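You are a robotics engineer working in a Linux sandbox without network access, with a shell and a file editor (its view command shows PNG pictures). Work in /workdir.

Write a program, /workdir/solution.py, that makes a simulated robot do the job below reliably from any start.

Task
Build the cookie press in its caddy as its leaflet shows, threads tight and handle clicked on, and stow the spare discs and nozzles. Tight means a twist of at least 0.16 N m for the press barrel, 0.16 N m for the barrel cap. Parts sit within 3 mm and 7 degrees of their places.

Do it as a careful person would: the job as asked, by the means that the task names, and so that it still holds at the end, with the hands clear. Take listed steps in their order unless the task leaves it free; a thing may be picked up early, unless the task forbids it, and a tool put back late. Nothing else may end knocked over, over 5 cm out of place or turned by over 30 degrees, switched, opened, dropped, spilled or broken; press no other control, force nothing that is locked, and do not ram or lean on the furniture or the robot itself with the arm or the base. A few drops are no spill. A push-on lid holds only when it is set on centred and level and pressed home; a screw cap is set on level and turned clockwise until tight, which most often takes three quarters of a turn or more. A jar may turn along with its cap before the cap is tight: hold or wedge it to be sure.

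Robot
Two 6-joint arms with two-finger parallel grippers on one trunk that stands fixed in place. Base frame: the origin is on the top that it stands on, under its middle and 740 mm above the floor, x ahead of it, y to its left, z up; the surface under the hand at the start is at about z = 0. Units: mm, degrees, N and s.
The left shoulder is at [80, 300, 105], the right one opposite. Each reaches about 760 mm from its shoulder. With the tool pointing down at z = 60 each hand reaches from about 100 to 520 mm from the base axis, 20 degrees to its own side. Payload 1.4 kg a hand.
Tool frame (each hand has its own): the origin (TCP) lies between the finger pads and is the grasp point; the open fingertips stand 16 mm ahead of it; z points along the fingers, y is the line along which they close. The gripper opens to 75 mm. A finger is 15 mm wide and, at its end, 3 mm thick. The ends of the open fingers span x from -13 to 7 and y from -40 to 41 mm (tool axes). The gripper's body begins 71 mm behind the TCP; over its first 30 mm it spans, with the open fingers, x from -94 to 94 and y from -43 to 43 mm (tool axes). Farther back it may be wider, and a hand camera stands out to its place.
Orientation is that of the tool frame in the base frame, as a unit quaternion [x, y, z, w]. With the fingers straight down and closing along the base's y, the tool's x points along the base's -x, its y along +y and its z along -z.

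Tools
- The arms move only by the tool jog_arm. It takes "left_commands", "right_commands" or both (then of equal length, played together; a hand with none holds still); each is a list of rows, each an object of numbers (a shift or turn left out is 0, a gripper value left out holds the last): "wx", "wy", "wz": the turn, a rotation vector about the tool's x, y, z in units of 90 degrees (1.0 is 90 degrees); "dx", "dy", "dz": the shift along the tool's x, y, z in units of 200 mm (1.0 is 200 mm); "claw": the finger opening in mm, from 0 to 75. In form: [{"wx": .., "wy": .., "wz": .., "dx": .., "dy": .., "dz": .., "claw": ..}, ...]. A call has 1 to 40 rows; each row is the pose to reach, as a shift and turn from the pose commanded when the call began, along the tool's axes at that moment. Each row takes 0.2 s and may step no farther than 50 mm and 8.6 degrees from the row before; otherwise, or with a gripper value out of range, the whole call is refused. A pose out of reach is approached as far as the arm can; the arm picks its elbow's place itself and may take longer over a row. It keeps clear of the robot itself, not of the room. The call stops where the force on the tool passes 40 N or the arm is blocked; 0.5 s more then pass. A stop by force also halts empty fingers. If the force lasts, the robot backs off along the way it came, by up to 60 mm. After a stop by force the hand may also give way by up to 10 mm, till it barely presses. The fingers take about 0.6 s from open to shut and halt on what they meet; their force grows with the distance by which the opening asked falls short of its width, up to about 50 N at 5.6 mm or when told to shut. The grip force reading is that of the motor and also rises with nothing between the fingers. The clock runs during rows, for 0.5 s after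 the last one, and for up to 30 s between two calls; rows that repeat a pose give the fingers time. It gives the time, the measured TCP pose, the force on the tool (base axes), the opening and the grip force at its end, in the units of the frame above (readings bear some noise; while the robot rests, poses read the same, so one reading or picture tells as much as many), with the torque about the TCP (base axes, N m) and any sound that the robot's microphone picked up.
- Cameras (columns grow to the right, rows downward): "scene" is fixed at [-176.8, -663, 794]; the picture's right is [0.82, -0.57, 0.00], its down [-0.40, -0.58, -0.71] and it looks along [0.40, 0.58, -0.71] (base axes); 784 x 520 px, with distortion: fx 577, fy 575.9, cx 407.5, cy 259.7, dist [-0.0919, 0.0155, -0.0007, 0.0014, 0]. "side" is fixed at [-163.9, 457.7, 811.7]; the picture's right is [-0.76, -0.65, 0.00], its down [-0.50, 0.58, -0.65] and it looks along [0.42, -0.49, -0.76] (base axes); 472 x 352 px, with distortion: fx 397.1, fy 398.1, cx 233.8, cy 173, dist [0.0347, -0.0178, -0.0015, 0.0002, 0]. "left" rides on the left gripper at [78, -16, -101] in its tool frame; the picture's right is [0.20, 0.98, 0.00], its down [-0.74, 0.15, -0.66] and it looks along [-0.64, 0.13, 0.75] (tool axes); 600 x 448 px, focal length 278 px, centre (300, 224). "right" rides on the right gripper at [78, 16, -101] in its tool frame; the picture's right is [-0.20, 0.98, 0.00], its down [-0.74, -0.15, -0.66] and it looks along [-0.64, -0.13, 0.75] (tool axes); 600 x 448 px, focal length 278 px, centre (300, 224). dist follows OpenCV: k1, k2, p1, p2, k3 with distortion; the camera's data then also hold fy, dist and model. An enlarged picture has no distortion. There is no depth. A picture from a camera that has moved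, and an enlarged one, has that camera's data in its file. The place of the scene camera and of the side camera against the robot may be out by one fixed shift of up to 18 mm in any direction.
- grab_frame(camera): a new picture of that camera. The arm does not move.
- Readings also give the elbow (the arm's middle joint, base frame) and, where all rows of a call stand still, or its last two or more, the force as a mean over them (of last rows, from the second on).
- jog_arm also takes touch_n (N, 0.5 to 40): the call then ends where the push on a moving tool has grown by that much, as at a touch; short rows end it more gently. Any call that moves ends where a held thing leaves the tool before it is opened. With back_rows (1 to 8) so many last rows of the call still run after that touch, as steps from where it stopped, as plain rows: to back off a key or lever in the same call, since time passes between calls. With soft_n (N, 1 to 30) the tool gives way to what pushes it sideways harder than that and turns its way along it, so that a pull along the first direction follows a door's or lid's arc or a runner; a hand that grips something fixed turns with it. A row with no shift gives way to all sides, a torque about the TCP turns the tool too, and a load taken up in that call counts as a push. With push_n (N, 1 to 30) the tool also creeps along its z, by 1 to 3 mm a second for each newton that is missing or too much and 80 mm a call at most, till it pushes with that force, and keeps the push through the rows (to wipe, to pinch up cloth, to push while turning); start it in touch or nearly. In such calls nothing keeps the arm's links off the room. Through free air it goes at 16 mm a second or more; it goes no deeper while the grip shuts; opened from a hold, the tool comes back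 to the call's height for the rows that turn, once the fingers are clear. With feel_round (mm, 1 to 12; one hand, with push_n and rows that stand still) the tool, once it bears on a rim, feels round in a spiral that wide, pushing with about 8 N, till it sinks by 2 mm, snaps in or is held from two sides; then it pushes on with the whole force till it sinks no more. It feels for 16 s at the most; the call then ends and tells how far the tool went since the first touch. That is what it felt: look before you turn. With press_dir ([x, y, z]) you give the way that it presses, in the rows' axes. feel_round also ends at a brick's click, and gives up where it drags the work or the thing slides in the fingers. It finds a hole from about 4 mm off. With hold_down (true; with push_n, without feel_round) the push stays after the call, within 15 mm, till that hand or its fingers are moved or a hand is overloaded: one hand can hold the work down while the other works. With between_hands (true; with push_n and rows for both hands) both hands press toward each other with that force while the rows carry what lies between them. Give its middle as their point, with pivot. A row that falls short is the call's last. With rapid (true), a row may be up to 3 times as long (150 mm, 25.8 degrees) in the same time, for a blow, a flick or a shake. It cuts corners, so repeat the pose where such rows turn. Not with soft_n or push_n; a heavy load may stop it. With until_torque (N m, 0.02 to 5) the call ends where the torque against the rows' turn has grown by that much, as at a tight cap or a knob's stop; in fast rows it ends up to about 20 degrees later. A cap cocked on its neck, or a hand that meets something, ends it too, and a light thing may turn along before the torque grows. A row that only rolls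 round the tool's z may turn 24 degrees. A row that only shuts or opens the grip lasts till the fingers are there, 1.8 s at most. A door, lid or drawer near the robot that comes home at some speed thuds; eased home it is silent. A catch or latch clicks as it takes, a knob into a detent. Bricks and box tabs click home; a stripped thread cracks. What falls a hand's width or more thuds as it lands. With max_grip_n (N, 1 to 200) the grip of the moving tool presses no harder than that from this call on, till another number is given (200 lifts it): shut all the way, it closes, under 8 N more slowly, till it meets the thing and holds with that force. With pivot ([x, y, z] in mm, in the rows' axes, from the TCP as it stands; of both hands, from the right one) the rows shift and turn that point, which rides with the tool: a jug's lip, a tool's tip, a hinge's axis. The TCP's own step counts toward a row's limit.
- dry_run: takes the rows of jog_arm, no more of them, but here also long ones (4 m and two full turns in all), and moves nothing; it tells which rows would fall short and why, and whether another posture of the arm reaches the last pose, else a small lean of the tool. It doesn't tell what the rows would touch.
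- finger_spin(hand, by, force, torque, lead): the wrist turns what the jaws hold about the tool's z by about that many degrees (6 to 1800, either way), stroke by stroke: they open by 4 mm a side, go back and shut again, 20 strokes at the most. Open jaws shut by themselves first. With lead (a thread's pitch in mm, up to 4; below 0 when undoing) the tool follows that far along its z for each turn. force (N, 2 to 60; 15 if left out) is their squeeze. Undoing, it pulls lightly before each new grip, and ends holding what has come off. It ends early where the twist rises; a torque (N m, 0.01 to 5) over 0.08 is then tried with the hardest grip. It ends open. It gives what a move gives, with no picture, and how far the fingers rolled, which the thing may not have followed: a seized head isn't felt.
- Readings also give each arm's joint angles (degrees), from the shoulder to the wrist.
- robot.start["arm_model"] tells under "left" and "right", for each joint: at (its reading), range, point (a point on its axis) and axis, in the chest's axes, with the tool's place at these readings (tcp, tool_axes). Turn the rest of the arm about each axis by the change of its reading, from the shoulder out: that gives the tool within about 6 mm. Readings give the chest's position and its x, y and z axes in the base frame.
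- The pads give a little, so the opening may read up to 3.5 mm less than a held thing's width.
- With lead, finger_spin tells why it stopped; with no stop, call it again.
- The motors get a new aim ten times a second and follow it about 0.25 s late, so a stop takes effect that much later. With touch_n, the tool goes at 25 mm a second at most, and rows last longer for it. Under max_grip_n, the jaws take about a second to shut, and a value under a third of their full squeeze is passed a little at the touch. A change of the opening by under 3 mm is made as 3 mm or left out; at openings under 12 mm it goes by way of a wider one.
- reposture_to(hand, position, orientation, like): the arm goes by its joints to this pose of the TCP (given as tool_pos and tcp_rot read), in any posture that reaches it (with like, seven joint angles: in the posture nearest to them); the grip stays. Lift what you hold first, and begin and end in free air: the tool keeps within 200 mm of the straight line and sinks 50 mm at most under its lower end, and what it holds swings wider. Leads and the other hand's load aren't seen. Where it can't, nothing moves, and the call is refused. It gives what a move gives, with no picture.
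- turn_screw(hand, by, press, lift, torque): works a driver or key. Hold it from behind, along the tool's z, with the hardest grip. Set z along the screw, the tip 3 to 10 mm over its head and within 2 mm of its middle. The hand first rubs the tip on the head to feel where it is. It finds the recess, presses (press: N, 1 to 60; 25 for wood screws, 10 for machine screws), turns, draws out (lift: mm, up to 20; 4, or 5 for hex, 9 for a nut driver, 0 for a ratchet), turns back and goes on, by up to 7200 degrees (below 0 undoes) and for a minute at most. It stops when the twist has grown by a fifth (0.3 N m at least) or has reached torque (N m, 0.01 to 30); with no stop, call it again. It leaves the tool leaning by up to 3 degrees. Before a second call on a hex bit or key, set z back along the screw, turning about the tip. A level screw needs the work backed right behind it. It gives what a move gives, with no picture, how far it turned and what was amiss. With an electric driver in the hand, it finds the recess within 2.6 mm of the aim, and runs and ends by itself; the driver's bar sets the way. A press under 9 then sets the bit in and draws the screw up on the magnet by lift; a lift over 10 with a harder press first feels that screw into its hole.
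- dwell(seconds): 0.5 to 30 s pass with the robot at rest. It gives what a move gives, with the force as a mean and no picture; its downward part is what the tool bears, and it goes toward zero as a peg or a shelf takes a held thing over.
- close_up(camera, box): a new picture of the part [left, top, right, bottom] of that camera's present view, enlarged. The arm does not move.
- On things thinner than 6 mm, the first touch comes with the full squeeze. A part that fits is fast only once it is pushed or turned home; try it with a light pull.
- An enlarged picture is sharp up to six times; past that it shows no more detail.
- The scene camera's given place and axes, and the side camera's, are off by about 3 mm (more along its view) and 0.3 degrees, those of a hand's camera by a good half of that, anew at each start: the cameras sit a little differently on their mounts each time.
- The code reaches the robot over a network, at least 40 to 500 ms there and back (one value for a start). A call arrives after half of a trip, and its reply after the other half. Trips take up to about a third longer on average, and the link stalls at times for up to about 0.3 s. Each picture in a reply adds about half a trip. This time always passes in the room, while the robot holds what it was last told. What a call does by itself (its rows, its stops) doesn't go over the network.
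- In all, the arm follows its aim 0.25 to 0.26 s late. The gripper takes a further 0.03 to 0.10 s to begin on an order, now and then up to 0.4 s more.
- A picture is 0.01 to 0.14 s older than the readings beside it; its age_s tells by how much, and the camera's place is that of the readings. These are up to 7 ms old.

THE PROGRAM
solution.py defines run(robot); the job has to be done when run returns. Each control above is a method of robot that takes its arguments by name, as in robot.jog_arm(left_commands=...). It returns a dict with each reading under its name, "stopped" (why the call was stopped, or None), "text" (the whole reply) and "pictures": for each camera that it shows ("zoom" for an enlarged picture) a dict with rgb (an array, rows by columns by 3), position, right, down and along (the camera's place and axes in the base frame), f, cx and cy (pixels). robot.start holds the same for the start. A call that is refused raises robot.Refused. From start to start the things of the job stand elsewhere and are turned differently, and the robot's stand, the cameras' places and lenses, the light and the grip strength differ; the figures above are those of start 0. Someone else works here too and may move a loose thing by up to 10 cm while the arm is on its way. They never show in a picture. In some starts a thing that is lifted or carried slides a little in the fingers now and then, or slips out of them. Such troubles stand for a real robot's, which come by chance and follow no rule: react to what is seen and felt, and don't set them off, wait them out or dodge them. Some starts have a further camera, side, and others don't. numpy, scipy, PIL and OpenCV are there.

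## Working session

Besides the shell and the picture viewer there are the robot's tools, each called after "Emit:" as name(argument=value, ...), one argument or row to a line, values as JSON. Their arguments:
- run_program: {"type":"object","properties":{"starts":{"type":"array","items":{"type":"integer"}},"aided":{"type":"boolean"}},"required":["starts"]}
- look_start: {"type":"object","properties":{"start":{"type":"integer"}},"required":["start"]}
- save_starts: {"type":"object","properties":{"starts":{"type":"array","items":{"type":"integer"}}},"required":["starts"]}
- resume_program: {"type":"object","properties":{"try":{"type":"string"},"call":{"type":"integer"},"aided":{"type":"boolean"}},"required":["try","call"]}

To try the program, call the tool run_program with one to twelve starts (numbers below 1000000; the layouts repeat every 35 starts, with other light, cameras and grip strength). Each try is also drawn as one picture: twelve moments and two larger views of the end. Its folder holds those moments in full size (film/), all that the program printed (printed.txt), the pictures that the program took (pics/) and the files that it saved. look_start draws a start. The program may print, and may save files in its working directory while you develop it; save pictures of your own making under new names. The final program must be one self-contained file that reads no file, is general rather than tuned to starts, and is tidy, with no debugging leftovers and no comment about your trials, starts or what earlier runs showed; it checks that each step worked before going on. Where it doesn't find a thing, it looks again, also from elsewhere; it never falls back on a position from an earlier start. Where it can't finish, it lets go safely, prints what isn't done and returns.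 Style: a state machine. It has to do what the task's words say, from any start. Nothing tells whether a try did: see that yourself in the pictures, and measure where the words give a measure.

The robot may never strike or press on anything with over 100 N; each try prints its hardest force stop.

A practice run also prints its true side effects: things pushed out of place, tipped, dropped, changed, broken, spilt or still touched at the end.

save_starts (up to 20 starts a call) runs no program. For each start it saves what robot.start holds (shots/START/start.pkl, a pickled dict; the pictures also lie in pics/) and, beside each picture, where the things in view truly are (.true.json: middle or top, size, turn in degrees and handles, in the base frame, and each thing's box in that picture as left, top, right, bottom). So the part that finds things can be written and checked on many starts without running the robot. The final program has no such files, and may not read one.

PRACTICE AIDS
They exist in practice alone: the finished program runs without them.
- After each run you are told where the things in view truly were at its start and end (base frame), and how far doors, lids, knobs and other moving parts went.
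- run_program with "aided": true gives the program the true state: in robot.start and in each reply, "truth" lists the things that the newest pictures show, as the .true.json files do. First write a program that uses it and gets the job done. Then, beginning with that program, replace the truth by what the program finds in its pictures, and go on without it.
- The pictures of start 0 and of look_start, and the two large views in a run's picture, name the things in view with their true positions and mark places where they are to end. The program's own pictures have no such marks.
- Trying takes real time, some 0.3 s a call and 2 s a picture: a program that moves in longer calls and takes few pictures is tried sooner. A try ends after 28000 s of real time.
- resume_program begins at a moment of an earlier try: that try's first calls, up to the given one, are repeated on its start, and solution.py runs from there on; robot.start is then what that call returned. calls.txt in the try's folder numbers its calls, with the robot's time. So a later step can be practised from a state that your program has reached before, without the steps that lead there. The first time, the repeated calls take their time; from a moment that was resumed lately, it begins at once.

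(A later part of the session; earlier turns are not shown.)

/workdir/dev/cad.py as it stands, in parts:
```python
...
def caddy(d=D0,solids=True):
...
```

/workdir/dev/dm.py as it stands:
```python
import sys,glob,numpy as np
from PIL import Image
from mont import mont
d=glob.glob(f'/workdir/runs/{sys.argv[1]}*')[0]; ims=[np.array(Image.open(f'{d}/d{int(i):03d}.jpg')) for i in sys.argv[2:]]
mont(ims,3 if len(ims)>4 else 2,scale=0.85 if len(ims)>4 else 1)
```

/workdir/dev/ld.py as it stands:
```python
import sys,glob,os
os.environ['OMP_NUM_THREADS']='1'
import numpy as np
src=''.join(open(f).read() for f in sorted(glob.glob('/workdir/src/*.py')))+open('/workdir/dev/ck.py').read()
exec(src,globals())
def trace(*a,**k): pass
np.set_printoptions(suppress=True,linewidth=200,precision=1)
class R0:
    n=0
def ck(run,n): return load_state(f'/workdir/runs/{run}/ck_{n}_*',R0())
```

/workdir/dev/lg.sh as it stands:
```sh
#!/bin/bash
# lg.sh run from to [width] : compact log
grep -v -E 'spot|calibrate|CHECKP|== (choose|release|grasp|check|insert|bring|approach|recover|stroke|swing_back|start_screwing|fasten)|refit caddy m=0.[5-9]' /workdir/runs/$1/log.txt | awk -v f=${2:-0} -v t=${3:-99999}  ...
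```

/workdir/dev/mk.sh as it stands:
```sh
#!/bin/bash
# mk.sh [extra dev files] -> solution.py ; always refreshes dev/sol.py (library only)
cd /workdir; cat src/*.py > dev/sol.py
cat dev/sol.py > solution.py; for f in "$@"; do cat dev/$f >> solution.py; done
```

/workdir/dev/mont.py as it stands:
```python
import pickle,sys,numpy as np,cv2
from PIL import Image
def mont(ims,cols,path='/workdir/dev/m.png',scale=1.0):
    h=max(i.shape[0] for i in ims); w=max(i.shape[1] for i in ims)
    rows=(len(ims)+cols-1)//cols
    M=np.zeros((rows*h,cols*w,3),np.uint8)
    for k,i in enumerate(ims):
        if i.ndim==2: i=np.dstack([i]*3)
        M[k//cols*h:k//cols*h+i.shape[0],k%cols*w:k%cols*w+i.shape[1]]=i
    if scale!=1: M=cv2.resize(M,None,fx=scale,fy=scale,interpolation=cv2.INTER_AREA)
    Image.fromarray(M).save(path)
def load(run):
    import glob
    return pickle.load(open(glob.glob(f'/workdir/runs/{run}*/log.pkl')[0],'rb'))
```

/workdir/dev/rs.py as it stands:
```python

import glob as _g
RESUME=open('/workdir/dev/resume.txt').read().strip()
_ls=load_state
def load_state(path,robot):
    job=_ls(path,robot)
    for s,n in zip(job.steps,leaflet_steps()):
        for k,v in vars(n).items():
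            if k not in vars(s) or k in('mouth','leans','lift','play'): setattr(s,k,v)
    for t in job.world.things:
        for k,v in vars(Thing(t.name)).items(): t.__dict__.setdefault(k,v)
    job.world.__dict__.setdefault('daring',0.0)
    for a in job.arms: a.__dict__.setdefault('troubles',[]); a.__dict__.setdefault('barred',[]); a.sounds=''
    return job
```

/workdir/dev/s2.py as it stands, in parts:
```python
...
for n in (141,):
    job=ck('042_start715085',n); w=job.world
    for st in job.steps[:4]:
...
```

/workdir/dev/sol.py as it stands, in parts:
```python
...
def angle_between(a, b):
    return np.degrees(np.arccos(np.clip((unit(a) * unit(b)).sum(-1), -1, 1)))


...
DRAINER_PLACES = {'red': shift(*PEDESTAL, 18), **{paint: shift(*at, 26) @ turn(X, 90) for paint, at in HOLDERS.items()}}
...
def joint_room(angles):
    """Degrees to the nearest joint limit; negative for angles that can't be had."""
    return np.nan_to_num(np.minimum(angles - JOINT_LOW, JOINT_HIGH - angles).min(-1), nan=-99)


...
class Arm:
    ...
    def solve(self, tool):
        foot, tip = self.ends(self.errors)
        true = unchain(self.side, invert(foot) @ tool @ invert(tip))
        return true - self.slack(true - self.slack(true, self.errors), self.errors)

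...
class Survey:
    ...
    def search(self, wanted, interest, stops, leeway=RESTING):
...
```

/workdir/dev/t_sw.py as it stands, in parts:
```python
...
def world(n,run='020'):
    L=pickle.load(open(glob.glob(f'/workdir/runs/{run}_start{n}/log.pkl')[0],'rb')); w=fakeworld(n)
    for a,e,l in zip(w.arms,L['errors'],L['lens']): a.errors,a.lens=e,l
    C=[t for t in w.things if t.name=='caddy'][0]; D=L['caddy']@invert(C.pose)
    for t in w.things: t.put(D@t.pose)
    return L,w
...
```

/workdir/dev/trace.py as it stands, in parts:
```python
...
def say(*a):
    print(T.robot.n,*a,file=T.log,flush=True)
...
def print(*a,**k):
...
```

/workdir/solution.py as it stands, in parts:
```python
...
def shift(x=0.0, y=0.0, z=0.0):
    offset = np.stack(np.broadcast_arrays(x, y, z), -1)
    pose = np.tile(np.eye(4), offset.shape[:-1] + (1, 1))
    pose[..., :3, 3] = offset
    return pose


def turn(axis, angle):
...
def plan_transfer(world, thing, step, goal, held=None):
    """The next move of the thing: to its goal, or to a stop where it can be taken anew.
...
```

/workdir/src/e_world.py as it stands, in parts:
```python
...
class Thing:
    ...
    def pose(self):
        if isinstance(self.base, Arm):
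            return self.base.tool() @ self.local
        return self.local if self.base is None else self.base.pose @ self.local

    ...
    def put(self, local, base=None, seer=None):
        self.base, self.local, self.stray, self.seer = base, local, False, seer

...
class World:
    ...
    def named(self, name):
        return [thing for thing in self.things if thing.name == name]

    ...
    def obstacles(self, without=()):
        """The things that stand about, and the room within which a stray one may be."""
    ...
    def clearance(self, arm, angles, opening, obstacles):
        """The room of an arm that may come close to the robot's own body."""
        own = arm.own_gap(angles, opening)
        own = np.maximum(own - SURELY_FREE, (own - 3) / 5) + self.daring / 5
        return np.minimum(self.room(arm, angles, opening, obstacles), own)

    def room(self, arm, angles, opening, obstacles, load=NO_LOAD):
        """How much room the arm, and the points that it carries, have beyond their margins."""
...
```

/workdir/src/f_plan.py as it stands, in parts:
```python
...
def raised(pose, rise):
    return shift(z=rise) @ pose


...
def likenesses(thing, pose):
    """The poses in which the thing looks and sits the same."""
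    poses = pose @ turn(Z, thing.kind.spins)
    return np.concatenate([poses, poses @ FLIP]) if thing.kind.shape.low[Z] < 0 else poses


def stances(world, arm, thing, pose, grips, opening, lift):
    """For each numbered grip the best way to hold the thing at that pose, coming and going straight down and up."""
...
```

```bash
cd /workdir/dev; cat > s3.py <<'E'
from ld import *
job=ck('042_start715085',141); w=job.world
for st in job.steps[:4]:
    th=w.named(st.name)[0]; th.put(DRAINER_PLACES[st.name],w.things[1])
th=w.named('green')[0]; print(th.pose[:3,3])
for a in job.arms:
  for g in th.kind.grips[:2]:
    places=likenesses(th,th.pose); tools=places@g.pose; slant=angle_between(tools[:,:3,Z],np.array([0,0,-1]))
    q=a.solve(raised(tools[:,None],np.array([0,12,26,40]))); ok=(joint_room(q).min(1)>2)&(slant<75)
    ob=w.obstacles([th])
    for i in np.flatnonzero(ok):
        print(a.name,g.cost,round(slant[i]*np.sign(-tools[i,2,0])),q[i,0].round(),w.clearance(a,q[i],26,ob+[(th.shape,th.pose)]),w.room(a,q[i,:1],4,ob))
E
python s3.py | awk 'NR<70'
```

```text
[431.5  85.6  26. ]
left 0.0 0 [ 35.  47.  56.  72.  90. -37.] [-28.5 -26.  -22.4 -22.4] [-28.5]
left 0.0 5 [ 33.  42.  65.  65.  87. -38.] [-33.3 -29.9 -28.4 -27.2] [-33.3]
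left 0.0 10 [ 32.  37.  72.  58.  83. -39.] [-34.3 -30.7 -29.6 -29.3] [-34.3]
left 0.0 15 [ 31.  33.  79.  52.  80. -40.] [-31.1 -27.4 -24.4 -22.9] [-31.1]
left 0.0 20 [ 29.  29.  85.  46.  76. -40.] [-25.6 -25.6 -26.7 -21.4] [-25.6]
left 0.0 25 [ 27.  26.  91.  40.  72. -41.] [-31.9 -28.5 -27.5 -19. ] [-31.9]
left 0.0 30 [ 26.  23.  97.  34.  69. -41.] [-24.1 -24.1 -21.4 -16.3] [-24.1]
left 0.0 35 [ 24.  20. 102.  28.  65. -41.] [-18.2 -18.8 -17.7 -12.5] [-22.6]
left 0.0 40 [ 22.  18. 107.  21.  60. -41.] [-11.7 -11.7 -10.9  -5.6] [-13.4]
left 0.0 45 [ 20.  16. 112.  15.  56. -41.] [-3.5 -2.9 -2.1  1.2] [-3.6]
left 0.0 50 [ 19.  15. 117.   8.  52. -40.] [1.7 2.6 2.6 1.8] [0.5]
left 0.0 55 [ 17.  15. 121.   0.  48. -39.] [-0.5  5.1  3.5  2.2] [-0.5]
left 0.0 60 [ 15.  14. 126.  -8.  43. -37.] [-13.5  -1.5   4.3   2.6] [-13.5]
left 0.0 65 [ 14.  15. 130. -18.  39. -34.] [-26.5 -14.5  -0.5   3. ] [-26.5]
left 0.0 70 [ 12.  17. 134. -29.  36. -30.] [-39.3 -27.3 -13.3   0.7] [-39.3]
left 6.0 0 [ 35.  47.  55.  73.  90. -37.] [-27.6 -25.3 -21.6 -23.7] [-27.6]
left 6.0 5 [ 33.  42.  64.  66.  87. -38.] [-31.9 -28.  -27.2 -26.8] [-31.9]
left 6.0 10 [ 32.  37.  72.  59.  83. -39.] [-33.3 -30.4 -27.3 -26.1] [-33.3]
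left 6.0 15 [ 30.  33.  79.  53.  80. -40.] [-29.8 -24.9 -23.5 -20.5] [-29.8]
left 6.0 20 [ 29.  29.  85.  47.  76. -41.] [-27.9 -25.4 -24.9 -21.5] [-27.9]
left 6.0 25 [ 27.  25.  91.  41.  72. -41.] [-32.2 -27.8 -24.3 -17.8] [-32.2]
left 6.0 30 [ 26.  22.  97.  35.  68. -42.] [-22.8 -24.  -19.9 -13.8] [-22.8]
left 6.0 35 [ 24.  20. 102.  28.  64. -42.] [-16.8 -16.8 -15.5  -9.7] [-20.4]
left 6.0 40 [ 22.  18. 107.  22.  60. -42.] [-9.8 -9.8 -8.  -1.9] [-10.9]
left 6.0 45 [ 20.  16. 112.  16.  56. -41.] [-0.3 -0.3  1.   3.3] [-0.8]
left 6.0 50 [ 18.  15. 117.   9.  52. -40.] [5.  5.4 4.6 4.1] [3.1]
left 6.0 55 [ 17.  14. 121.   1.  47. -39.] [1.8 7.  5.8 4.7] [1.8]
left 6.0 60 [ 15.  14. 126.  -7.  43. -37.] [-11.5   0.5   6.4   5.3] [-11.5]
left 6.0 65 [ 13.  14. 130. -17.  39. -34.] [-24.8 -12.8   1.2   5.8] [-24.8]
left 6.0 70 [ 12.  16. 134. -28.  35. -30.] [-37.9 -25.9 -11.9   2.1] [-37.9]
right 0.0 70 [ 28.  49.  75.  29.  20. -60.] [-39.3 -27.3 -21.1 -23.1] [-39.3]
right 0.0 65 [ 29.  49.  71.  37.  25. -62.] [-26.5 -20.4 -23.4 -29.6] [-26.5]
right 0.0 60 [ 30.  49.  67.  42.  30. -64.] [-21.4 -23.5 -29.2 -28.5] [-21.4]
right 0.0 55 [ 31.  50.  63.  48.  35. -65.] [-26.7 -28.6 -29.2 -20.3] [-26.7]
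right 0.0 50 [ 33.  51.  58.  52.  40. -65.] [-31.4 -29.7 -27.  -20.5] [-31.4]
right 0.0 45 [ 34.  52.  53.  57.  45. -65.] [-28.7 -24.2 -26.3 -25.8] [-28.7]
right 0.0 40 [ 36.  55.  47.  62.  50. -65.] [-27.3 -28.7 -30.5 -29.4] [-27.3]
right 0.0 -70 [ 24.  58.  77.  26.  19. 112.] [-49.6 -49.3 -45.7 -34.2] [-49.6]
right 0.0 -65 [ 25.  57.  74.  33.  24. 109.] [-49.1 -47.4 -36.2 -24.6] [-49.1]
right 0.0 -60 [ 25.  56.  72.  38.  29. 107.] [-48.1 -38.6 -25.3 -32.1] [-48.1]
right 0.0 -55 [ 26.  55.  70.  43.  34. 106.] [-39.4 -27.9 -29.7 -23.4] [-39.4]
right 0.0 -50 [ 26.  54.  68.  47.  39. 106.] [-28.9 -27.5 -26.3 -12.9] [-28.9]
right 0.0 -45 [ 27.  53.  66.  51.  44. 106.] [-26.5 -29.4 -16.1  -9.2] [-26.5]
right 0.0 -40 [ 28.  53.  63.  54.  49. 106.] [-31.2 -19.5  -9.   -9.8] [-31.2]
right 0.0 -35 [ 29.  53.  60.  58.  54. 107.] [-21.3 -10.8 -11.2 -11.8] [-21.3]
right 0.0 -30 [ 31.  54.  56.  62.  59. 107.] [-17.2  -9.1 -12.3 -12.5] [-16.3]
right 0.0 -25 [ 32.  55.  51.  66.  64. 108.] [-12.9 -11.5 -12.4 -16. ] [-9.]
right 0.0 -20 [ 34.  57.  45.  71.  69. 109.] [-11.4 -16.8 -19.8 -21.1] [-10.8]
right 6.0 70 [ 27.  48.  74.  31.  20. -61.] [-37.9 -25.9 -22.9 -24.6] [-37.9]
right 6.0 65 [ 28.  49.  71.  38.  25. -63.] [-24.8 -22.5 -25.  -31.6] [-24.8]
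right 6.0 60 [ 30.  49.  67.  43.  30. -65.] [-24.  -25.1 -31.4 -27.6] [-24.]
right 6.0 55 [ 31.  50.  63.  49.  35. -65.] [-25.5 -30.9 -28.1 -20.8] [-25.5]
right 6.0 50 [ 32.  51.  58.  53.  40. -65.] [-33.4 -28.5 -25.3 -20.8] [-33.4]
right 6.0 45 [ 34.  52.  53.  58.  45. -65.] [-27.3 -24.9 -23.5 -24.4] [-27.3]
right 6.0 40 [ 35.  54.  47.  63.  50. -65.] [-26.9 -29.5 -28.2 -27. ] [-26.9]
right 6.0 -75 [ 24.  59.  79.  18.  14. 116.] [-48.9 -50.2 -49.4 -42.8] [-48.9]
right 6.0 -70 [ 24.  58.  76.  28.  19. 111.] [-50.3 -50.  -43.9 -32.6] [-50.3]
right 6.0 -65 [ 24.  57.  74.  34.  24. 108.] [-49.8 -45.3 -34.4 -25.9] [-49.8]
right 6.0 -60 [ 25.  55.  72.  39.  28. 106.] [-45.8 -36.4 -26.4 -30.6] [-45.8]
right 6.0 -55 [ 25.  54.  70.  44.  33. 106.] [-36.9 -26.6 -30.5 -20.8] [-36.9]
right 6.0 -50 [ 26.  54.  68.  48.  38. 105.] [-26.6 -29.2 -23.5 -10.1] [-26.6]
right 6.0 -45 [ 27.  53.  65.  51.  44. 105.] [-28.7 -26.2 -13.1 -10.7] [-28.7]
right 6.0 -40 [ 28.  53.  62.  55.  49. 106.] [-27.6 -16.3 -10.6 -10.6] [-27.6]
right 6.0 -35 [ 29.  53.  59.  59.  54. 106.] [-17.9  -7.6  -8.5  -9.2] [-19.]
right 6.0 -30 [ 31.  54.  55.  63.  59. 107.] [-13.5  -9.8 -11.3 -11.6] [-12.6]
right 6.0 -25 [ 32.  55.  51.  67.  64. 108.] [ -9.1 -10.8 -12.  -16.3] [-5.6]
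right 6.0 -20 [ 33.  57.  45.  72.  69. 109.] [-12.5 -16.8 -19.7 -19.7] [-12.5]
```

```bash
cd /workdir/dev; cat > s3.py <<'E'
from ld import *
job=ck('042_start715085',141); w=job.world
for st in job.steps[:4]:
    th=w.named(st.name)[0]; th.put(DRAINER_PLACES[st.name],w.things[1])
th=w.named('green')[0]; st=job.steps[0]; goal=job.caddy.pose@st.seat
G=dict(enumerate(th.kind.grips[:2]))
for a in job.arms:
    print(a.name,len(a.troubles),len(a.barred),{k:round(v.cost) for k,v in stances(w,a,th,th.pose,G,wide_opening,40).items()},{k:round(v.cost) for k,v in stances(w,a,th,goal,G,loose_opening,st.lift).items()})
a=job.arms[0]
for g in th.kind.grips[:2]:
    places=likenesses(th,th.pose); tools=places@g.pose; slant=angle_between(tools[:,:3,Z],np.array([0,0,-1]))
    q=a.solve(raised(tools[:,None],np.array([0,12,26,40]))); ok=(joint_room(q).min(1)>2)&(slant<75); print(ok.sum(),slant[ok].round())
E
python s3.py
```

```text
left 0 0 {0: 32, 1: 18} {}
right 0 0 {} {0: 7, 1: 7}
15 [ 0.  5. 10. 15. 20. 25. 30. 35. 40. 45. 50. 55. 60. 65. 70.]
15 [ 0.  5. 10. 15. 20. 25. 30. 35. 40. 45. 50. 55. 60. 65. 70.]
```

```bash
cd /workdir/dev; ./lg.sh 042_start715085 60 141 | grep -E "plan|Setb|!!"; cat >> s3.py <<'E'
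for g in th.kind.grips[:2]:
    places=likenesses(th,goal); tools=places@g.pose; slant=angle_between(tools[:,:3,Z],np.array([0,0,-1]))
    q=a.solve(raised(tools[:,None],np.array([0,12,26,40]))); ok=(joint_room(q).min(1)>2)&(slant<75)
    ob=w.obstacles([th])
    for i in np.flatnonzero(ok):
        print(a.name,g.cost,round(slant[i]*np.sign(-tools[i,2,0])),q[i,0].round(),w.clearance(a,q[i],15,ob+[(th.shape,goal)]),w.room(a,q[i,:1],4,ob))
E
python s3.py
```

```text
81 plan green left lean 90 final 58 from [429.1 82.8 26 ]
110 plan blue left lean 90 final 21 from [368.6 125.2 26 ]
141 plan yellow left lean 90 final 23 from [388.9 71.1 26 ]
left 0 0 {0: 32, 1: 18} {}
right 0 0 {} {0: 7, 1: 7}
15 [ 0.  5. 10. 15. 20. 25. 30. 35. 40. 45. 50. 55. 60. 65. 70.]
15 [ 0.  5. 10. 15. 20. 25. 30. 35. 40. 45. 50. 55. 60. 65. 70.]
left 0.0 -10 [ 42.  36.  75.  60.  80. 115.] [-10.6  -7.5 -14.8 -14.6] [-10.6]
left 0.0 -15 [ 40.  34.  80.  55.  75. 113.] [-21.7 -17.8 -16.2 -21.7] [-21.7]
left 0.0 -20 [ 39.  33.  84.  51.  70. 112.] [-32.  -28.1 -23.  -22.3] [-32.]
left 0.0 -25 [ 37.  33.  87.  47.  65. 111.] [-39.4 -34.3 -29.3 -29.1] [-39.4]
left 0.0 -30 [ 35.  32.  90.  43.  60. 110.] [-37.7 -34.9 -34.5 -31.4] [-37.7]
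left 0.0 -35 [ 34.  32.  93.  40.  55. 109.] [-33.2 -33.2 -32.5 -34.4] [-33.2]
left 0.0 -40 [ 32.  33.  96.  36.  50. 108.] [-33.4 -29.  -29.1 -34.2] [-33.4]
left 0.0 -45 [ 31.  34.  98.  32.  45. 108.] [-32.1 -27.5 -26.7 -30.3] [-32.1]
left 0.0 -50 [ 30.  35. 100.  28.  40. 108.] [-28.  -24.7 -21.8 -27.9] [-28.]
left 0.0 -55 [ 29.  36. 102.  23.  35. 108.] [-30.8 -24.3 -18.  -23.2] [-30.8]
left 0.0 -60 [ 28.  38. 104.  18.  30. 109.] [-36.  -28.7 -24.8 -18.9] [-36.]
left 0.0 -65 [ 27.  39. 106.  12.  25. 111.] [-37.6 -33.2 -26.1 -21.9] [-37.6]
left 0.0 -70 [ 27.  41. 108.   4.  21. 114.] [-37.5 -37.2 -29.6 -27.8] [-37.5]
left 0.0 10 [ 52.  47.  53.  69.  81. -55.] [-2.  -2.3 -2.8 -0.5] [-2.]
left 0.0 15 [ 50.  43.  60.  64.  77. -57.] [-0.8 -4.2 -3.5 -4.4] [-0.8]
left 0.0 20 [ 49.  40.  66.  59.  72. -58.] [ 2.4 -1.8 -5.  -4.2] [2.4]
left 0.0 25 [ 47.  37.  71.  54.  68. -59.] [ 1.9  1.7 -1.9 -3.4] [1.9]
left 0.0 30 [ 45.  35.  76.  50.  63. -59.] [ 0.6 -0.7 -0.5 -0.2] [0.6]
left 0.0 35 [ 43.  33.  81.  46.  58. -60.] [-3.1 -1.9 -3.1 -2.1] [-3.1]
left 0.0 40 [ 41.  31.  85.  41.  53. -61.] [-14.   -6.2  -4.4  -4.2] [-14.]
left 0.0 45 [ 39.  30.  89.  37.  48. -61.] [-25.6 -16.2  -9.3  -5.1] [-25.6]
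left 0.0 50 [ 38.  29.  92.  32.  43. -61.] [-35.2 -26.4 -18.   -8.2] [-35.2]
left 0.0 55 [ 36.  29.  96.  28.  38. -61.] [-39.  -33.3 -27.5 -17.2] [-39.]
left 0.0 60 [ 34.  29.  99.  22.  33. -60.] [-35.5 -34.  -33.9 -25.9] [-35.5]
left 0.0 65 [ 33.  29. 102.  16.  28. -58.] [-32.2 -33.6 -33.5 -31.3] [-32.2]
left 0.0 70 [ 31.  30. 106.   9.  23. -55.] [-31.3 -32.8 -32.9 -31.9] [-31.3]
left 6.0 -10 [ 42.  36.  75.  61.  80. 115.] [ -9.8 -10.2 -16.4 -14.7] [-9.8]
left 6.0 -15 [ 40.  34.  79.  56.  75. 113.] [-21.8 -16.5 -18.3 -21.6] [-21.8]
left 6.0 -20 [ 38.  33.  83.  52.  70. 112.] [-30.5 -26.9 -24.6 -23.4] [-30.5]
left 6.0 -25 [ 37.  32.  87.  48.  65. 110.] [-37.  -33.9 -28.3 -29.1] [-37.]
left 6.0 -30 [ 35.  32.  90.  44.  60. 109.] [-36.1 -34.2 -33.5 -32.8] [-36.1]
left 6.0 -35 [ 33.  32.  93.  40.  55. 108.] [-31.9 -31.7 -33.9 -33.9] [-31.9]
left 6.0 -40 [ 32.  33.  95.  37.  50. 108.] [-29.5 -28.2 -29.7 -34.9] [-29.5]
left 6.0 -45 [ 30.  33.  98.  33.  45. 107.] [-28.7 -24.4 -27.7 -31.1] [-28.7]
left 6.0 -50 [ 29.  34. 100.  29.  40. 107.] [-24.2 -21.1 -23.  -28.7] [-24.2]
left 6.0 -55 [ 28.  36. 102.  24.  35. 107.] [-27.3 -22.4 -18.8 -24.2] [-27.3]
left 6.0 -60 [ 28.  37. 104.  19.  30. 108.] [-32.7 -25.5 -22.7 -19.1] [-32.7]
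left 6.0 -65 [ 27.  39. 105.  14.  25. 110.] [-35.1 -29.8 -23.9 -21.2] [-35.1]
left 6.0 -70 [ 27.  41. 107.   6.  20. 113.] [-38.  -34.6 -26.4 -25.6] [-38.]
left 6.0 10 [ 52.  47.  53.  70.  81. -55.] [-2.7 -1.9 -2.8  0.9] [-2.7]
left 6.0 15 [ 50.  43.  59.  65.  77. -57.] [-2.5 -4.9 -4.1 -4. ] [-2.5]
left 6.0 20 [ 48.  39.  65.  60.  72. -58.] [ 1.3 -3.2 -4.5 -4.5] [1.3]
left 6.0 25 [ 47.  37.  71.  55.  67. -59.] [ 1.8  1.3 -2.1 -2.3] [1.8]
left 6.0 30 [ 45.  34.  76.  51.  63. -60.] [-0.4 -0.4 -1.5  0.2] [-0.4]
left 6.0 35 [ 43.  32.  80.  46.  58. -60.] [-4.4 -2.8 -3.1 -1.6] [-4.4]
left 6.0 40 [ 41.  31.  84.  42.  53. -61.] [-12.9  -7.7  -5.3  -3.5] [-12.9]
left 6.0 45 [ 39.  30.  88.  38.  48. -61.] [-24.5 -15.6  -8.6  -4.6] [-24.5]
left 6.0 50 [ 37.  29.  92.  33.  43. -62.] [-33.6 -26.1 -17.2  -8. ] [-33.6]
left 6.0 55 [ 35.  29.  95.  29.  38. -61.] [-37.  -33.5 -26.8 -18.1] [-37.]
left 6.0 60 [ 34.  29.  99.  23.  33. -61.] [-35.  -34.5 -33.3 -27. ] [-35.]
left 6.0 65 [ 32.  29. 102.  17.  28. -59.] [-31.4 -31.9 -32.2 -32.7] [-31.4]
left 6.0 70 [ 31.  29. 105.  10.  23. -57.] [-32.1 -30.6 -34.3 -32.7] [-32.1]
```

```bash
cd /workdir; grep -h "Setback" runs/03[1-9]_*/log.txt runs/04*/log.txt | sed 's/^[0-9]* !! Setback: //' | sort | uniq -c | sort -rn | head -50; ls runs | wc -l; grep -l "left the hand" runs/*/log.txt; echo; grep -E "in hand|slid" runs/03[1-9]_*/log.txt runs/04*/log.txt | python -c "
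import sys,re,numpy as np
for l in sys.stdin:
    m=re.search(r'(in hand|slid) (\w+) m=([\d.]+) moved \[(.*?)\]',l)
    v=np.array(m[4].split(),float)
    if float(m[3])>0.5 and (np.linalg.norm(v[:3])>7 or np.linalg.norm(v[3:5])>7): print(l.split('/')[1],l.split(':')[1].split()[0],m[1],m[2],m[3],v)
"
```

```text
     71 there is no way to take the nozzle part to its place
     50 the left arm has no free way
     24 the left arm was stopped
     16 the red part is not in its place
     14 the nozzle part is not where it was
     12 there is no way to take the red part to its place
      5 the right arm was stopped
      5 the right arm has no free way
      5 the red part was not gripped
      4 the yellow part did not go in
      4 the red part is not where it was
      4 the nozzle part did not go in
      3 there is no way to take the cap part to its place
      3 the cap part is not where it was
      2 there is no way to take the ring part to its place
      2 the red part did not go in
      2 the left arm cannot reach there
      1 there is no way to take the green part to its place
      1 there is no way to take the blue part to its place
      1 the yellow part was not gripped
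      1 the ring part did not go in
      1 the nozzle part was not gripped
      1 the left arm was stopped on its way
      1 the handle part is not where it was
      1 the green part did not go in
      1 the fingers did not get round the ring part
      1 the fingers did not get round the red part
      1 the fingers did not get round the blue part
      1 the fingers did not get round the barrel part
      1 the cap part did not go in
      1 the caddy is not to be seen
      1 the blue part did not go in
70

031_start12 98 slid blue 0.56 [-0.  -0.2  1.4 18.   0.7  0. ]
031_start12 120 slid yellow 0.63 [ 0.   1.4  1.8 12.   0.5 -0.2]
031_start14 86 slid green 0.51 [-0.1  0.4  2.4 18.   0.6 -0.1]
031_start14 109 slid blue 0.53 [ 0.   0.4  0.8 18.   0.4 -0. ]
031_start14 133 slid yellow 0.62 [-0.4 -0.4  0.2 12.   0.3 -0.5]
031_start2 398 slid barrel 0.75 [  1.4  -1.1 -23.4  -0.6  -0.4  -0. ]
031_start24 94 slid green 0.63 [  0.4  -2.2   2.4 -54.    0.8   1.8]
031_start3 99 slid green 0.53 [ -0.1  -2.3   1.3 -12.    0.5  -0.2]
031_start3 153 slid yellow 0.56 [-0.1 -0.6  1.4 18.   0.5  0.1]
031_start3 170 slid yellow 0.61 [  1.5  -0.3   0.4 -77.9  -0.3   0.9]
031_start8 79 slid green 0.55 [-2.1  0.2  1.6  6.2 35.5 -0.2]
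032_start1 516 slid cap 0.62 [  4.4  -3.2   2.3 -21.9 -21.6   0.1]
032_start11 160 slid yellow 0.51 [  0.   -1.4   3.4 -65.8  -5.6   0.8]
032_start11 533 slid cap 0.62 [  4.1  -3.4   2.8 -24.1 -19.7  -0.2]
032_start13 83 slid green 0.51 [  0.   -0.1   1.  -12.   -0.1  -0.1]
032_start13 139 slid yellow 0.54 [  0.2  -0.4   0.3 -18.   -0.4  -0.4]
032_start13 518 slid cap 0.59 [  5.3   0.4  -3.3  -0.1 -26.    0.1]
032_start15 128 slid blue 0.65 [  0.3  -2.2   0.4 -48.    0.8  -0.2]
032_start15 158 slid yellow 0.57 [-0.  -0.5  1.7 18.  -0.4 -0.1]
032_start16 99 slid green 0.54 [ -0.4   0.6  -2.3  82.3 -16.7  -0.2]
032_start16 161 slid yellow 0.51 [ 0.   0.8  1.6 47.1 -9.1  0.2]
032_start4 108 slid blue 0.51 [-0.1  0.1  0.  12.   0.6  0.2]
032_start4 136 slid yellow 0.56 [-0.3  0.5  1.4 18.   0.8 -0.2]
035_start17 143 slid yellow 0.53 [-2.4  0.   1.8  4.  59.9 -1. ]
035_start17 312 slid ring 0.54 [-0.3  2.4 -0.6 23.  -2.1  0.5]
035_start18 121 slid blue 0.53 [-0.8  0.1  0.3  4.9 17.3 -0.4]
035_start18 147 slid yellow 0.57 [-1.1  0.2  1.1 16.3 57.8 -0.6]
035_start22 494 slid cap 0.59 [  4.    0.4  -2.8  -0.2 -24.8   0. ]
035_start25 155 slid yellow 0.52 [  1.4   0.4   1.3  17.7 -63.6   0.3]
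035_start26 115 slid blue 0.51 [ -1.1   0.2   1.8  -1.1 -11.9   0. ]
035_start26 144 slid yellow 0.54 [ 0.4 -0.4  0.9  2.  23.9 -0.3]
036_start28 123 slid blue 0.55 [  0.5   0.2   0.2 -35.9   2.4   0.1]
036_start28 148 slid yellow 0.55 [  0.1  -1.1   0.3 -59.9   3.9   0.5]
036_start30 123 slid yellow 0.51 [ -0.3  -1.8   0.2 -54.    2.8  -0.2]
036_start32 119 slid blue 0.51 [ -0.2  -0.9  -0.4 -29.8   3.5   0.2]
036_start32 149 slid yellow 0.63 [  0.3   0.6  -0.4 -77.6   8.1  -0.3]
036_start6 121 slid blue 0.52 [  1.2   0.   -0.1   5.3 -17.2  -0.1]
036_start6 155 slid yellow 0.63 [-1.  -0.7  1.2 -8.4 28.8  0.3]
036_start6 186 slid purple 0.56 [-1.2 -0.9 -3.4 -6.2 23.2  0.2]
039_start19 125 slid yellow 0.58 [-0.2  2.6  3.4 18.   1.1 -0.5]
039_start47 77 slid green 0.53 [  0.   -0.8   1.2 -12.   -0.2  -0.3]
039_start47 105 slid blue 0.55 [  0.3  -1.9  -0.5 -18.    0.4  -0.1]
039_start50 126 slid blue 0.56 [ -0.   -2.1   1.5 -18.    0.5   0.1]
039_start65 79 slid green 0.53 [ -0.2  -1.3   0.  -12.    1.   -0. ]
039_start65 105 slid blue 0.56 [  0.2  -1.5  -0.6 -41.9   2.1  -0.2]
039_start7 142 slid yellow 0.60 [ -2.3  -1.2  -0.2 -11.8  20.9  -0.3]
039_start7 172 slid purple 0.58 [ -3.1  -2.1  -0.6 -24.6  41.2  -0.2]
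039_start8 129 slid yellow 0.61 [-1.3  0.3  0.7  6.3 35.4 -0.4]
042_start293651 85 slid green 0.58 [  0.7  -1.    0.7 -62.2  -1.6   1.6]
042_start293651 141 slid yellow 0.63 [  0.1  -1.6   1.6 -36.    0.    0.3]
042_start293651 534 slid cap 0.62 [ 0.5 -0.2  0.7 -7.5 -7.2 -0. ]
042_start411883 133 slid yellow 0.59 [  0.1  -2.2   0.7 -60.   -0.   -0.3]
042_start411883 161 slid purple 0.51 [  0.2  -1.5   0.7 -30.   -0.3   0.1]
042_start715085 125 slid blue 0.54 [ -0.4  -1.3   0.  -11.5   3.5   0.2]
042_start715085 169 slid yellow 0.61 [ -0.4  -2.5  -1.2 -57.2  18.2  -0.2]
042_start715085 199 slid purple 0.52 [ -0.4  -1.4  -0.  -34.3  11.    0. ]
042_start792545 334 slid ring 0.52 [-1.3  1.1  6.  23.4 -4.7  0.5]
042_start851412 158 slid purple 0.54 [ 0.6 -0.9  0.6 11.7 13.7 -0.6]
042_start912664 481 slid plunger 0.84 [  0.2   0.7 -14.8   0.9  -0.3   0. ]
042_start965796 128 slid blue 0.53 [  0.4   0.    0.3   3.9 -11.4   0. ]
042_start965796 186 slid purple 0.51 [  1.8   0.7  -2.   11.9 -40.3   0.2]
```

```bash
cd /workdir; cat > dev/inj1.py <<'E'

def UNTIL(job):
    job.steps=[job.steps[i] for i in (0,1,2,3,4,8,9)]
    done=set(); old=trace
    def tr(kind,*a,**k):
        if kind=='state':
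            n=a[1].__name__
            if n=='bring' and 'c' not in done:
                done.add('c'); c=job.caddy; c.put(shift(55,45)@c.pose@turn(Z,12)); say('INJECT caddy')
            if n=='vet' and job.step.name=='red' and 'd' not in done:
                done.add('d'); c=job.world.things[1]; c.put(shift(-30,70)@c.pose@turn(Z,-15)); say('INJECT drainer')
                job.plan=plan_transfer(job.world,job.thing,job.step,job.caddy.pose@job.step.seat); job.arm=job.plan.arm
            if n=='bring' and job.step.name=='ring' and 'e' not in done:
                done.add('e'); c=job.caddy; c.put(shift(12,-25)@c.pose@turn(Z,-4)); say('INJECT caddy small')
        old(kind,*a,**k)
    globals()['trace']=tr
E
dev/mk.sh ck.py trace.py rs.py inj1.py; python -m py_compile solution.py
```

```text
(no output)
```

Emit:
resume_program(
  try="039_start80",
  call=161,
  aided=true,
)

```text
start 80: the program ran to its end; ended at 633 s after 166 calls; force stops 0; side effects: none; picture: runs/043_start80/film.png
truly, at the start (base frame, mm): cookie press caddy middle [154.0, -16.0, 14.0], turned -91.0 degrees; six-sided foot ring middle [375.0, -161.0, 14.0], turned -122.0 degrees; red pattern disc middle [281.0, 214.0, 18.0], turned -96.0 degrees; green pattern disc middle [372.0, 172.0, 26.0], turned -96.0 degrees; blue pattern disc middle [334.0, 237.0, 26.0], turned -96.0 degrees; yellow pattern disc middle [327.0, 177.0, 26.0], turned -96.0 degrees; purple pattern disc middle [378.0, 232.0, 26.0], turned -96.0 degrees; plunger middle [148.0, -213.0, 80.0], turned 78.0 degrees; icing nozzle middle [11.0, 73.0, 20.0], turned 89.0 degrees; icing nozzle middle [254.0, 343.0, 20.0], turned -15.0 degrees; icing nozzle middle [401.0, -21.0, 20.0], turned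 30.0 degrees; icing nozzle middle [185.0, 318.0, 20.0], turned 50.0 degrees; press barrel middle [198.0, -347.0, 25.0], turned -42.0 degrees; barrel cap middle [318.0, -46.0, 9.0], turned -65.0 degrees; plunger handle middle [323.0, -244.0, 14.0], turned 166.0 degrees; disc drainer middle [326.0, 209.0, 10.0], turned -96.0 degrees
truly, at the end (base frame, mm): cookie press caddy middle [154.0, -16.0, 14.0], turned -91.0 degrees; six-sided foot ring middle [153.0, -16.0, 28.0], turned 150.0 degrees; red pattern disc middle [153.0, -16.0, 41.0], turned -176.0 degrees; green pattern disc middle [180.0, 104.0, 34.0], turned 89.0 degrees; blue pattern disc middle [178.0, 46.0, 34.0], turned -90.0 degrees; yellow pattern disc middle [135.0, 103.0, 34.0], turned -90.0 degrees; purple pattern disc middle [135.0, 49.0, 34.0], turned 89.0 degrees; plunger middle [148.0, -213.0, 80.0], turned 78.0 degrees; icing nozzle middle [11.0, 73.0, 20.0], turned 89.0 degrees; icing nozzle middle [254.0, 343.0, 20.0], turned -15.0 degrees; icing nozzle middle [176.0, -82.0, 34.0], turned -20.0 degrees; icing nozzle middle [185.0, 318.0, 20.0], turned 50.0 degrees; press barrel middle [198.0, -347.0, 25.0], turned -42.0 degrees; barrel cap middle [318.0, -46.0, 9.0], turned -65.0 degrees; plunger handle middle [323.0, -244.0, 14.0], turned 166.0 degrees; disc drainer middle [324.0, 209.0, 10.0], turned -96.0 degrees
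Setback: the caddy is not where it was
Setback: the caddy is not where it was
Setback: the ring part did not go in
Setback: the drainer is not where it was
The press is built and the spare parts are stowed.
```

```bash
cd /workdir; grep -v -E "CHECKP|== (vet|choose|recover|release|grasp)" runs/043_start80/log.txt | sed 's/  */ /g; s/t=.* real=//' | cut -c1-140 | head -90
```

```text
0 clock 08:41:49
161 == approach nozzle 2
161 plan nozzle right lean -15 final 28 from [403.2 -9.3 0. ]
164 [0] approach nozzle m=0.77 moved [ 0.1 -2.5 -0.9] err [ 1.2 2.1 -0.9] tilt 0 incaddy [ 0.7 247. 20. ]
172 grasp 20.7 [-0.3 -0.2 0. -0. 0.1 -0. ]
173 INJECT caddy
173 == bring nozzle 34
175 [1] refit caddy m=0.11 moved [-10.1 -12.1 0.5 0.2 0. -0.2] 
176 [2] refit caddy m=0.08 moved [-13.6 -2.5 -1.2 0.3 0. -3.9] 
176 !! Setback: the caddy is not where it was
177 == seek nozzle 51
180 [3] spot caddy m=0.64 score 0.37 at [154.2 -12.5 -0.9] 
180 == replan nozzle 75
180 == bring nozzle 76
182 [4] refit caddy m=0.74 moved [-0.8 -0.4 -1.5 0.3 -0. -0.1] 
182 [5] in hand nozzle m=0.75 moved [ 0.6 -0.3 -1.4 -1.1 -0.2 -0. ] err [ 0.8 -0.3 -3.8] tilt 0 incaddy [63.6 25.1 89. ]
182 == insert nozzle 87
186 [6] refit caddy m=0.62 moved [ 0.3 0.2 -2. 0.3 0.1 -0.1] 
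191 down 4.0 [ 0.5 0.1 5.6 0. 0. -0.1] [-0.5 0.7 0.6] 
192 down -5.0 [ 0.6 0.5 -1. 0.2 0.1 -0.1] [-0.4 0.8 4.3] 
195 == check nozzle 115
196 [7] refit caddy m=0.67 moved [ 0.5 -0.3 -1.5 0.4 0.1 -0.2] 
196 [8] check nozzle m=0.75 off [-0.2 0.2 -0.1 -0.3 -0.3 -0. ] err [ 0.6 -0.1 -0.1] tilt 0 incaddy [65.6 23.1 34. ]
196 == approach ring 116
196 plan ring right lean -15 final 29 from [ 376.5 -149.8 0. ]
198 [9] approach ring m=0.72 moved [ 5. -2.7 -0.8] err [ 2.9 0.1 -0.8] tilt 0 incaddy [141.1 223.5 14. ]
209 grasp 51.0 [-0.2 -0.2 -1.3 -0.3 0.1 0.1]
210 INJECT caddy small
210 == bring ring 138
212 [10] refit caddy m=0.11 moved [-0. 12.2 -1. 0.2 0.2 -2.6] 
213 [11] refit caddy m=0.11 moved [ 0.2 -22.8 -2. 0.1 0.5 -4.6] 
213 !! Setback: the caddy is not where it was
214 == seek ring 154
217 [12] spot caddy m=0.80 score 0.17 at [152.9 -12. -1.1] 
217 == replan ring 181
217 == bring ring 181
219 [13] refit caddy m=0.59 moved [ 1. -1.4 -2.7 0.1 0.9 -0.4] 
219 [14] in hand ring m=0.36 moved [-0.1 2.8 -4.9 -6.2 -3.2 0.1] err [-0.2 3.8 -7.6] tilt 1 incaddy [-3. -2.1 65. ]
219 [15] slid ring m=0.56 moved [-2. 4.1 0.2 10.6 6.3 0.3] err [ 0.3 1.1 -2.8] tilt 1 incaddy [-3. -2.1 65. ]
219 == replan ring 194
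219 == bring ring 194
221 [16] refit caddy m=0.58 moved [ 1.4 1.1 -1.3 -0. -0.5 -0.1] 
221 [17] in hand ring m=0.48 moved [-0. 0.1 -0.1 0.2 0.4 -0.2] err [ 0.5 -2.1 -2.1] tilt 12 incaddy [ 0.1 -3. 62. ]
221 [18] slid ring m=0.54 moved [-1.8 4. 1.5 11.3 6.8 0.2] err [ 0.2 -0.9 -0.8] tilt 12 incaddy [ 0.1 -3. 62. ]
221 == insert ring 213
225 [19] refit caddy m=0.46 moved [-0.8 -0. -1.5 0.1 -0.2 0.3] 
230 down -5.0 [-0.8 2.2 5.9 1.1 -0.1 0.4] [-0.2 -1.8 6. ] 
232 down stirred [-1.7 4.9 6.3 2.3 0.6 0.6] [-1.4 -0.4 3.1] 
234 down stirred [ 1.9 -1. 5.9 1.5 -0.3 0.3] [-1.6 -0.1 5. ] 
234 == miss ring 264
236 !! Setback: the ring part did not go in
237 == replan ring 271
237 == bring ring 272
238 == witness ring 277
240 [20] refit caddy m=0.57 moved [-0.6 -0.5 -0.9 -0.1 -0.1 0. ] 
242 [21] refit caddy m=0.60 moved [ 0.5 0.2 -0.7 -0. 0.1 0. ] 
243 [22] in hand ring m=0.46 moved [-2.6 0.8 2.3 0. 11.6 0.5] err [ 0.5 -1.1 -0.3] tilt 13 incaddy [-3. 0.9 64. ]
243 [23] slid ring m=0.47 moved [-2.8 0.7 2.4 -0.7 12.4 -0. ] err [ 0.5 -1.1 -0.2] tilt 13 incaddy [-3. 0.9 64. ]
243 == replan ring 310
243 == bring ring 312
245 [24] in hand ring m=0.38 moved [-1. -1.3 -2.6 -3.9 5.4 -0.2] err [ 2.2 -1.7 -3.6] tilt 1 incaddy [151.1 111.7 55. ]
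245 [25] slid ring m=0.64 moved [-0.7 -1.2 -1.3 -0.5 0.6 -0.1] err [ 1.3 -2.5 -2.2] tilt 1 incaddy [151.1 111.7 55. ]
245 == set_down ring 322
253 == approach ring 336
253 plan ring right lean 0 final 12 from [ 270. -167. 0.]
255 [26] approach ring m=0.68 moved [ 0.7 2. -1.6] err [ 1.9 -0.8 -1.6] tilt 0 incaddy [153.1 112.7 14. ]
266 grasp 51.0 [ 0.2 -0.6 -0.4 0.1 -0.1 -0.2]
267 == bring ring 354
268 == witness ring 360
270 [27] refit caddy m=0.48 moved [ 2. -4.3 -3.3 -0.7 -1.7 -0.1] 
272 [28] refit caddy m=0.45 moved [-0.7 -2.8 -1.1 -0.6 0.2 0.2] 
273 [29] in hand ring m=0.38 moved [ 0.9 0.9 4.3 -1.7 0.9 -0.9] err [1. 1.5 2.5] tilt 1 incaddy [-1. -0. 64.]
273 [30] slid ring m=0.41 moved [ 2.3 1.7 3. 3.6 -2.5 2.3] err [1.5 1. 1.2] tilt 1 incaddy [-1. -0. 64.]
273 == insert ring 393
280 down -5.0 [ 0.2 1.4 2.6 0.4 -0.1 0.1] [1.9 3.7 7.8] 
283 == check ring 411
284 [31] refit caddy m=0.68 moved [-0.4 -0.1 -1.8 0.3 -0. 0. ] 
284 [32] check ring m=0.55 off [-0.8 -0.7 0.9 -0.4 0.2 0.7] err [ 0.2 -0.6 0.9] tilt 0 incaddy [ 0. -1. 28.]
284 INJECT drainer
284 == approach red 415
284 plan red left lean 0 final 45 from [244.9 301.7 18. ]
287 [33] refit drainer m=0.13 moved [-1.2 -3.2 -4.3 -0.1 0.6 5.4] 
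288 [34] refit drainer m=0.11 moved [-1.4 1.6 -2.9 0.2 0.4 4.2] 
288 !! Setback: the drainer is not where it was
289 == seek red 425
293 [35] spot drainer m=0.71 score 0.63 at [315.9 218.8 -1. ] 
293 == approach red 441
293 plan red left lean 0 final 44 from [271. 222.1 18. ]
296 [36] refit drainer m=0.61 moved [ 2.5 -1.2 -1.2 0. -0.4 0.1] 
296 [37] approach red m=0.66 moved [ 0.1 -0.1 -0.2] err [-0.3 -0.2 -0.2] tilt 0 incaddy [-232.2 122. 18. ]
```

```bash
cd /workdir; grep -E "(in hand|slid) (ring|cap)" runs/03[1-9]_*/log.txt runs/04*/log.txt | python -c "
import sys,re,numpy as np
np.set_printoptions(precision=1,suppress=True)
R=[]
for l in sys.stdin:
    m=re.search(r'\[(\d+)\] (in hand|slid) (\w+) m=([\d.]+) moved \[(.*?)\] err \[(.*?)\] tilt (\d+)',l)
    if not m: continue
    v=np.array(m[5].split(),float); e=np.array(m[6].split(),float)
    if m[2]=='in hand': R.append([m[3],float(m[4]),l.split('/')[1],m[1],round(np.linalg.norm(v[:3]),1),round(np.linalg.norm(v[3:5]),1),round(np.linalg.norm(e[:2]),1),m[7]])
    else: R[-1]+=['|',float(m[4]),round(np.linalg.norm(v[3:5]),1),round(np.linalg.norm(e[:2]),1)]
for r in sorted(R):
    if r[1]<0.56: print(*r)
print(len(R))
"; cd dev; python dm.py 043_start80 14 15
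```

```text
ring 0.34 042_start912664 88 0.6 0.1 0.6 1 | 0.39 31.6 5.4
ring 0.34 042_start912664 92 0.8 0.2 0.5 1 | 0.34 0.2 0.5
ring 0.36 043_start80 14 5.6 7.0 3.8 1 | 0.56 12.3 1.1
ring 0.37 032_start4 87 0.5 0.3 0.8 0 | 0.37 0.4 0.8
ring 0.38 031_start12 82 0.4 0.8 0.4 0 | 0.42 44.2 3.3
ring 0.38 035_start21 91 0.6 1.3 0.9 0 | 0.4 45.0 5.1
ring 0.38 039_start47 81 1.1 0.4 0.2 1 | 0.38 0.4 0.2
ring 0.38 043_start80 24 3.1 6.7 2.8 1 | 0.64 0.8 2.8
ring 0.38 043_start80 29 4.5 1.9 1.8 1 | 0.41 4.4 1.8
ring 0.4 031_start2 82 1.1 0.4 0.5 0 | 0.41 0.7 0.5
ring 0.4 042_start851412 84 0.9 0.6 0.5 1 | 0.41 52.9 5.6
ring 0.42 036_start32 86 0.7 1.5 1.2 1 | 0.44 40.3 4.0
ring 0.44 031_start7 98 0.8 0.1 0.5 0 | 0.44 0.1 0.5
ring 0.44 036_start34 82 1.7 0.5 0.5 0 | 0.44 0.5 0.4
ring 0.44 039_start7 87 0.6 0.4 0.3 1 | 0.44 0.5 0.3
ring 0.45 031_start5 90 1.5 0.2 0.9 0 | 0.45 0.2 0.9
ring 0.45 042_start965796 91 0.6 0.1 0.4 0 | 0.45 0.1 0.4
ring 0.46 042_start293651 89 0.5 0.4 0.1 1 | 0.46 0.4 0.1
ring 0.46 043_start80 22 3.6 11.6 1.2 13 | 0.47 12.4 1.2
ring 0.47 035_start17 85 0.7 0.2 0.6 1 | 0.54 23.1 3.1
ring 0.47 035_start20 93 0.3 0.3 0.5 1 | 0.46 0.3 0.5
ring 0.47 036_start28 94 0.7 0.3 0.3 1 | 0.47 0.3 0.3
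ring 0.47 039_start65 82 0.4 0.2 0.6 0 | 0.47 0.2 0.6
ring 0.47 042_start792545 84 0.3 0.3 0.9 1 | 0.52 23.9 4.4
ring 0.48 032_start9 83 0.8 0.0 0.3 0 | 0.48 0.0 0.3
ring 0.48 035_start18 83 0.5 0.2 0.4 1 | 0.48 0.2 0.4
ring 0.48 036_start30 85 0.4 0.1 0.4 0 | 0.48 0.1 0.4
ring 0.48 036_start31 94 0.1 0.2 0.2 0 | 0.48 0.3 0.3
ring 0.48 036_start6 89 0.9 0.1 0.6 1 | 0.48 0.1 0.6
ring 0.48 043_start80 17 0.1 0.4 2.2 12 | 0.54 13.2 0.9
ring 0.49 031_start3 86 1.3 0.4 0.1 0 | 0.49 0.4 0.0
ring 0.49 032_start1 97 1.3 0.4 0.2 1 | 0.49 0.4 0.2
ring 0.5 035_start22 91 1.3 0.4 0.6 1 | 0.5 0.4 0.5
ring 0.5 035_start25 91 0.4 0.3 0.3 1 | 0.5 0.3 0.3
ring 0.5 036_start29 89 0.5 0.4 0.8 0 | 0.5 0.4 0.9
ring 0.5 039_start31 87 0.4 0.1 0.5 1 | 0.5 0.2 0.4
ring 0.51 032_start11 84 0.4 0.2 0.8 1 | 0.51 0.2 0.7
ring 0.51 032_start13 82 0.9 0.2 1.3 0 | 0.51 0.2 1.3
ring 0.51 032_start15 99 0.4 0.1 0.6 1 | 0.51 0.1 0.6
ring 0.51 032_start16 82 0.3 0.1 0.5 0 | 0.51 0.1 0.5
ring 0.51 035_start23 101 0.4 0.3 0.8 1 | 0.51 0.3 0.8
ring 0.51 035_start26 82 0.2 0.1 0.4 0 | 0.51 0.2 0.5
ring 0.51 042_start411883 80 0.6 0.1 0.7 0 | 0.52 0.1 0.7
ring 0.51 042_start608589 86 2.4 0.3 0.4 1 | 0.51 0.3 0.4
ring 0.51 042_start715085 89 5.4 0.1 0.4 0 | 0.51 0.2 0.3
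ring 0.52 031_start24 89 0.4 0.3 0.9 1 | 0.52 0.3 0.9
ring 0.53 031_start14 82 0.7 0.1 0.3 1 | 0.53 0.1 0.3
ring 0.53 032_start10 58 0.6 0.6 0.2 1 | 0.54 0.7 0.3
ring 0.53 036_start33 83 1.1 0.1 0.7 0 | 0.53 0.1 0.7
ring 0.54 039_start8 83 0.7 0.2 1.5 1 | 0.54 0.2 1.5
ring 0.55 032_start13 87 1.2 0.3 0.1 1 | 0.55 0.2 0.1
ring 0.55 039_start19 87 0.3 0.5 0.9 0 | 0.55 0.5 0.9
108
```

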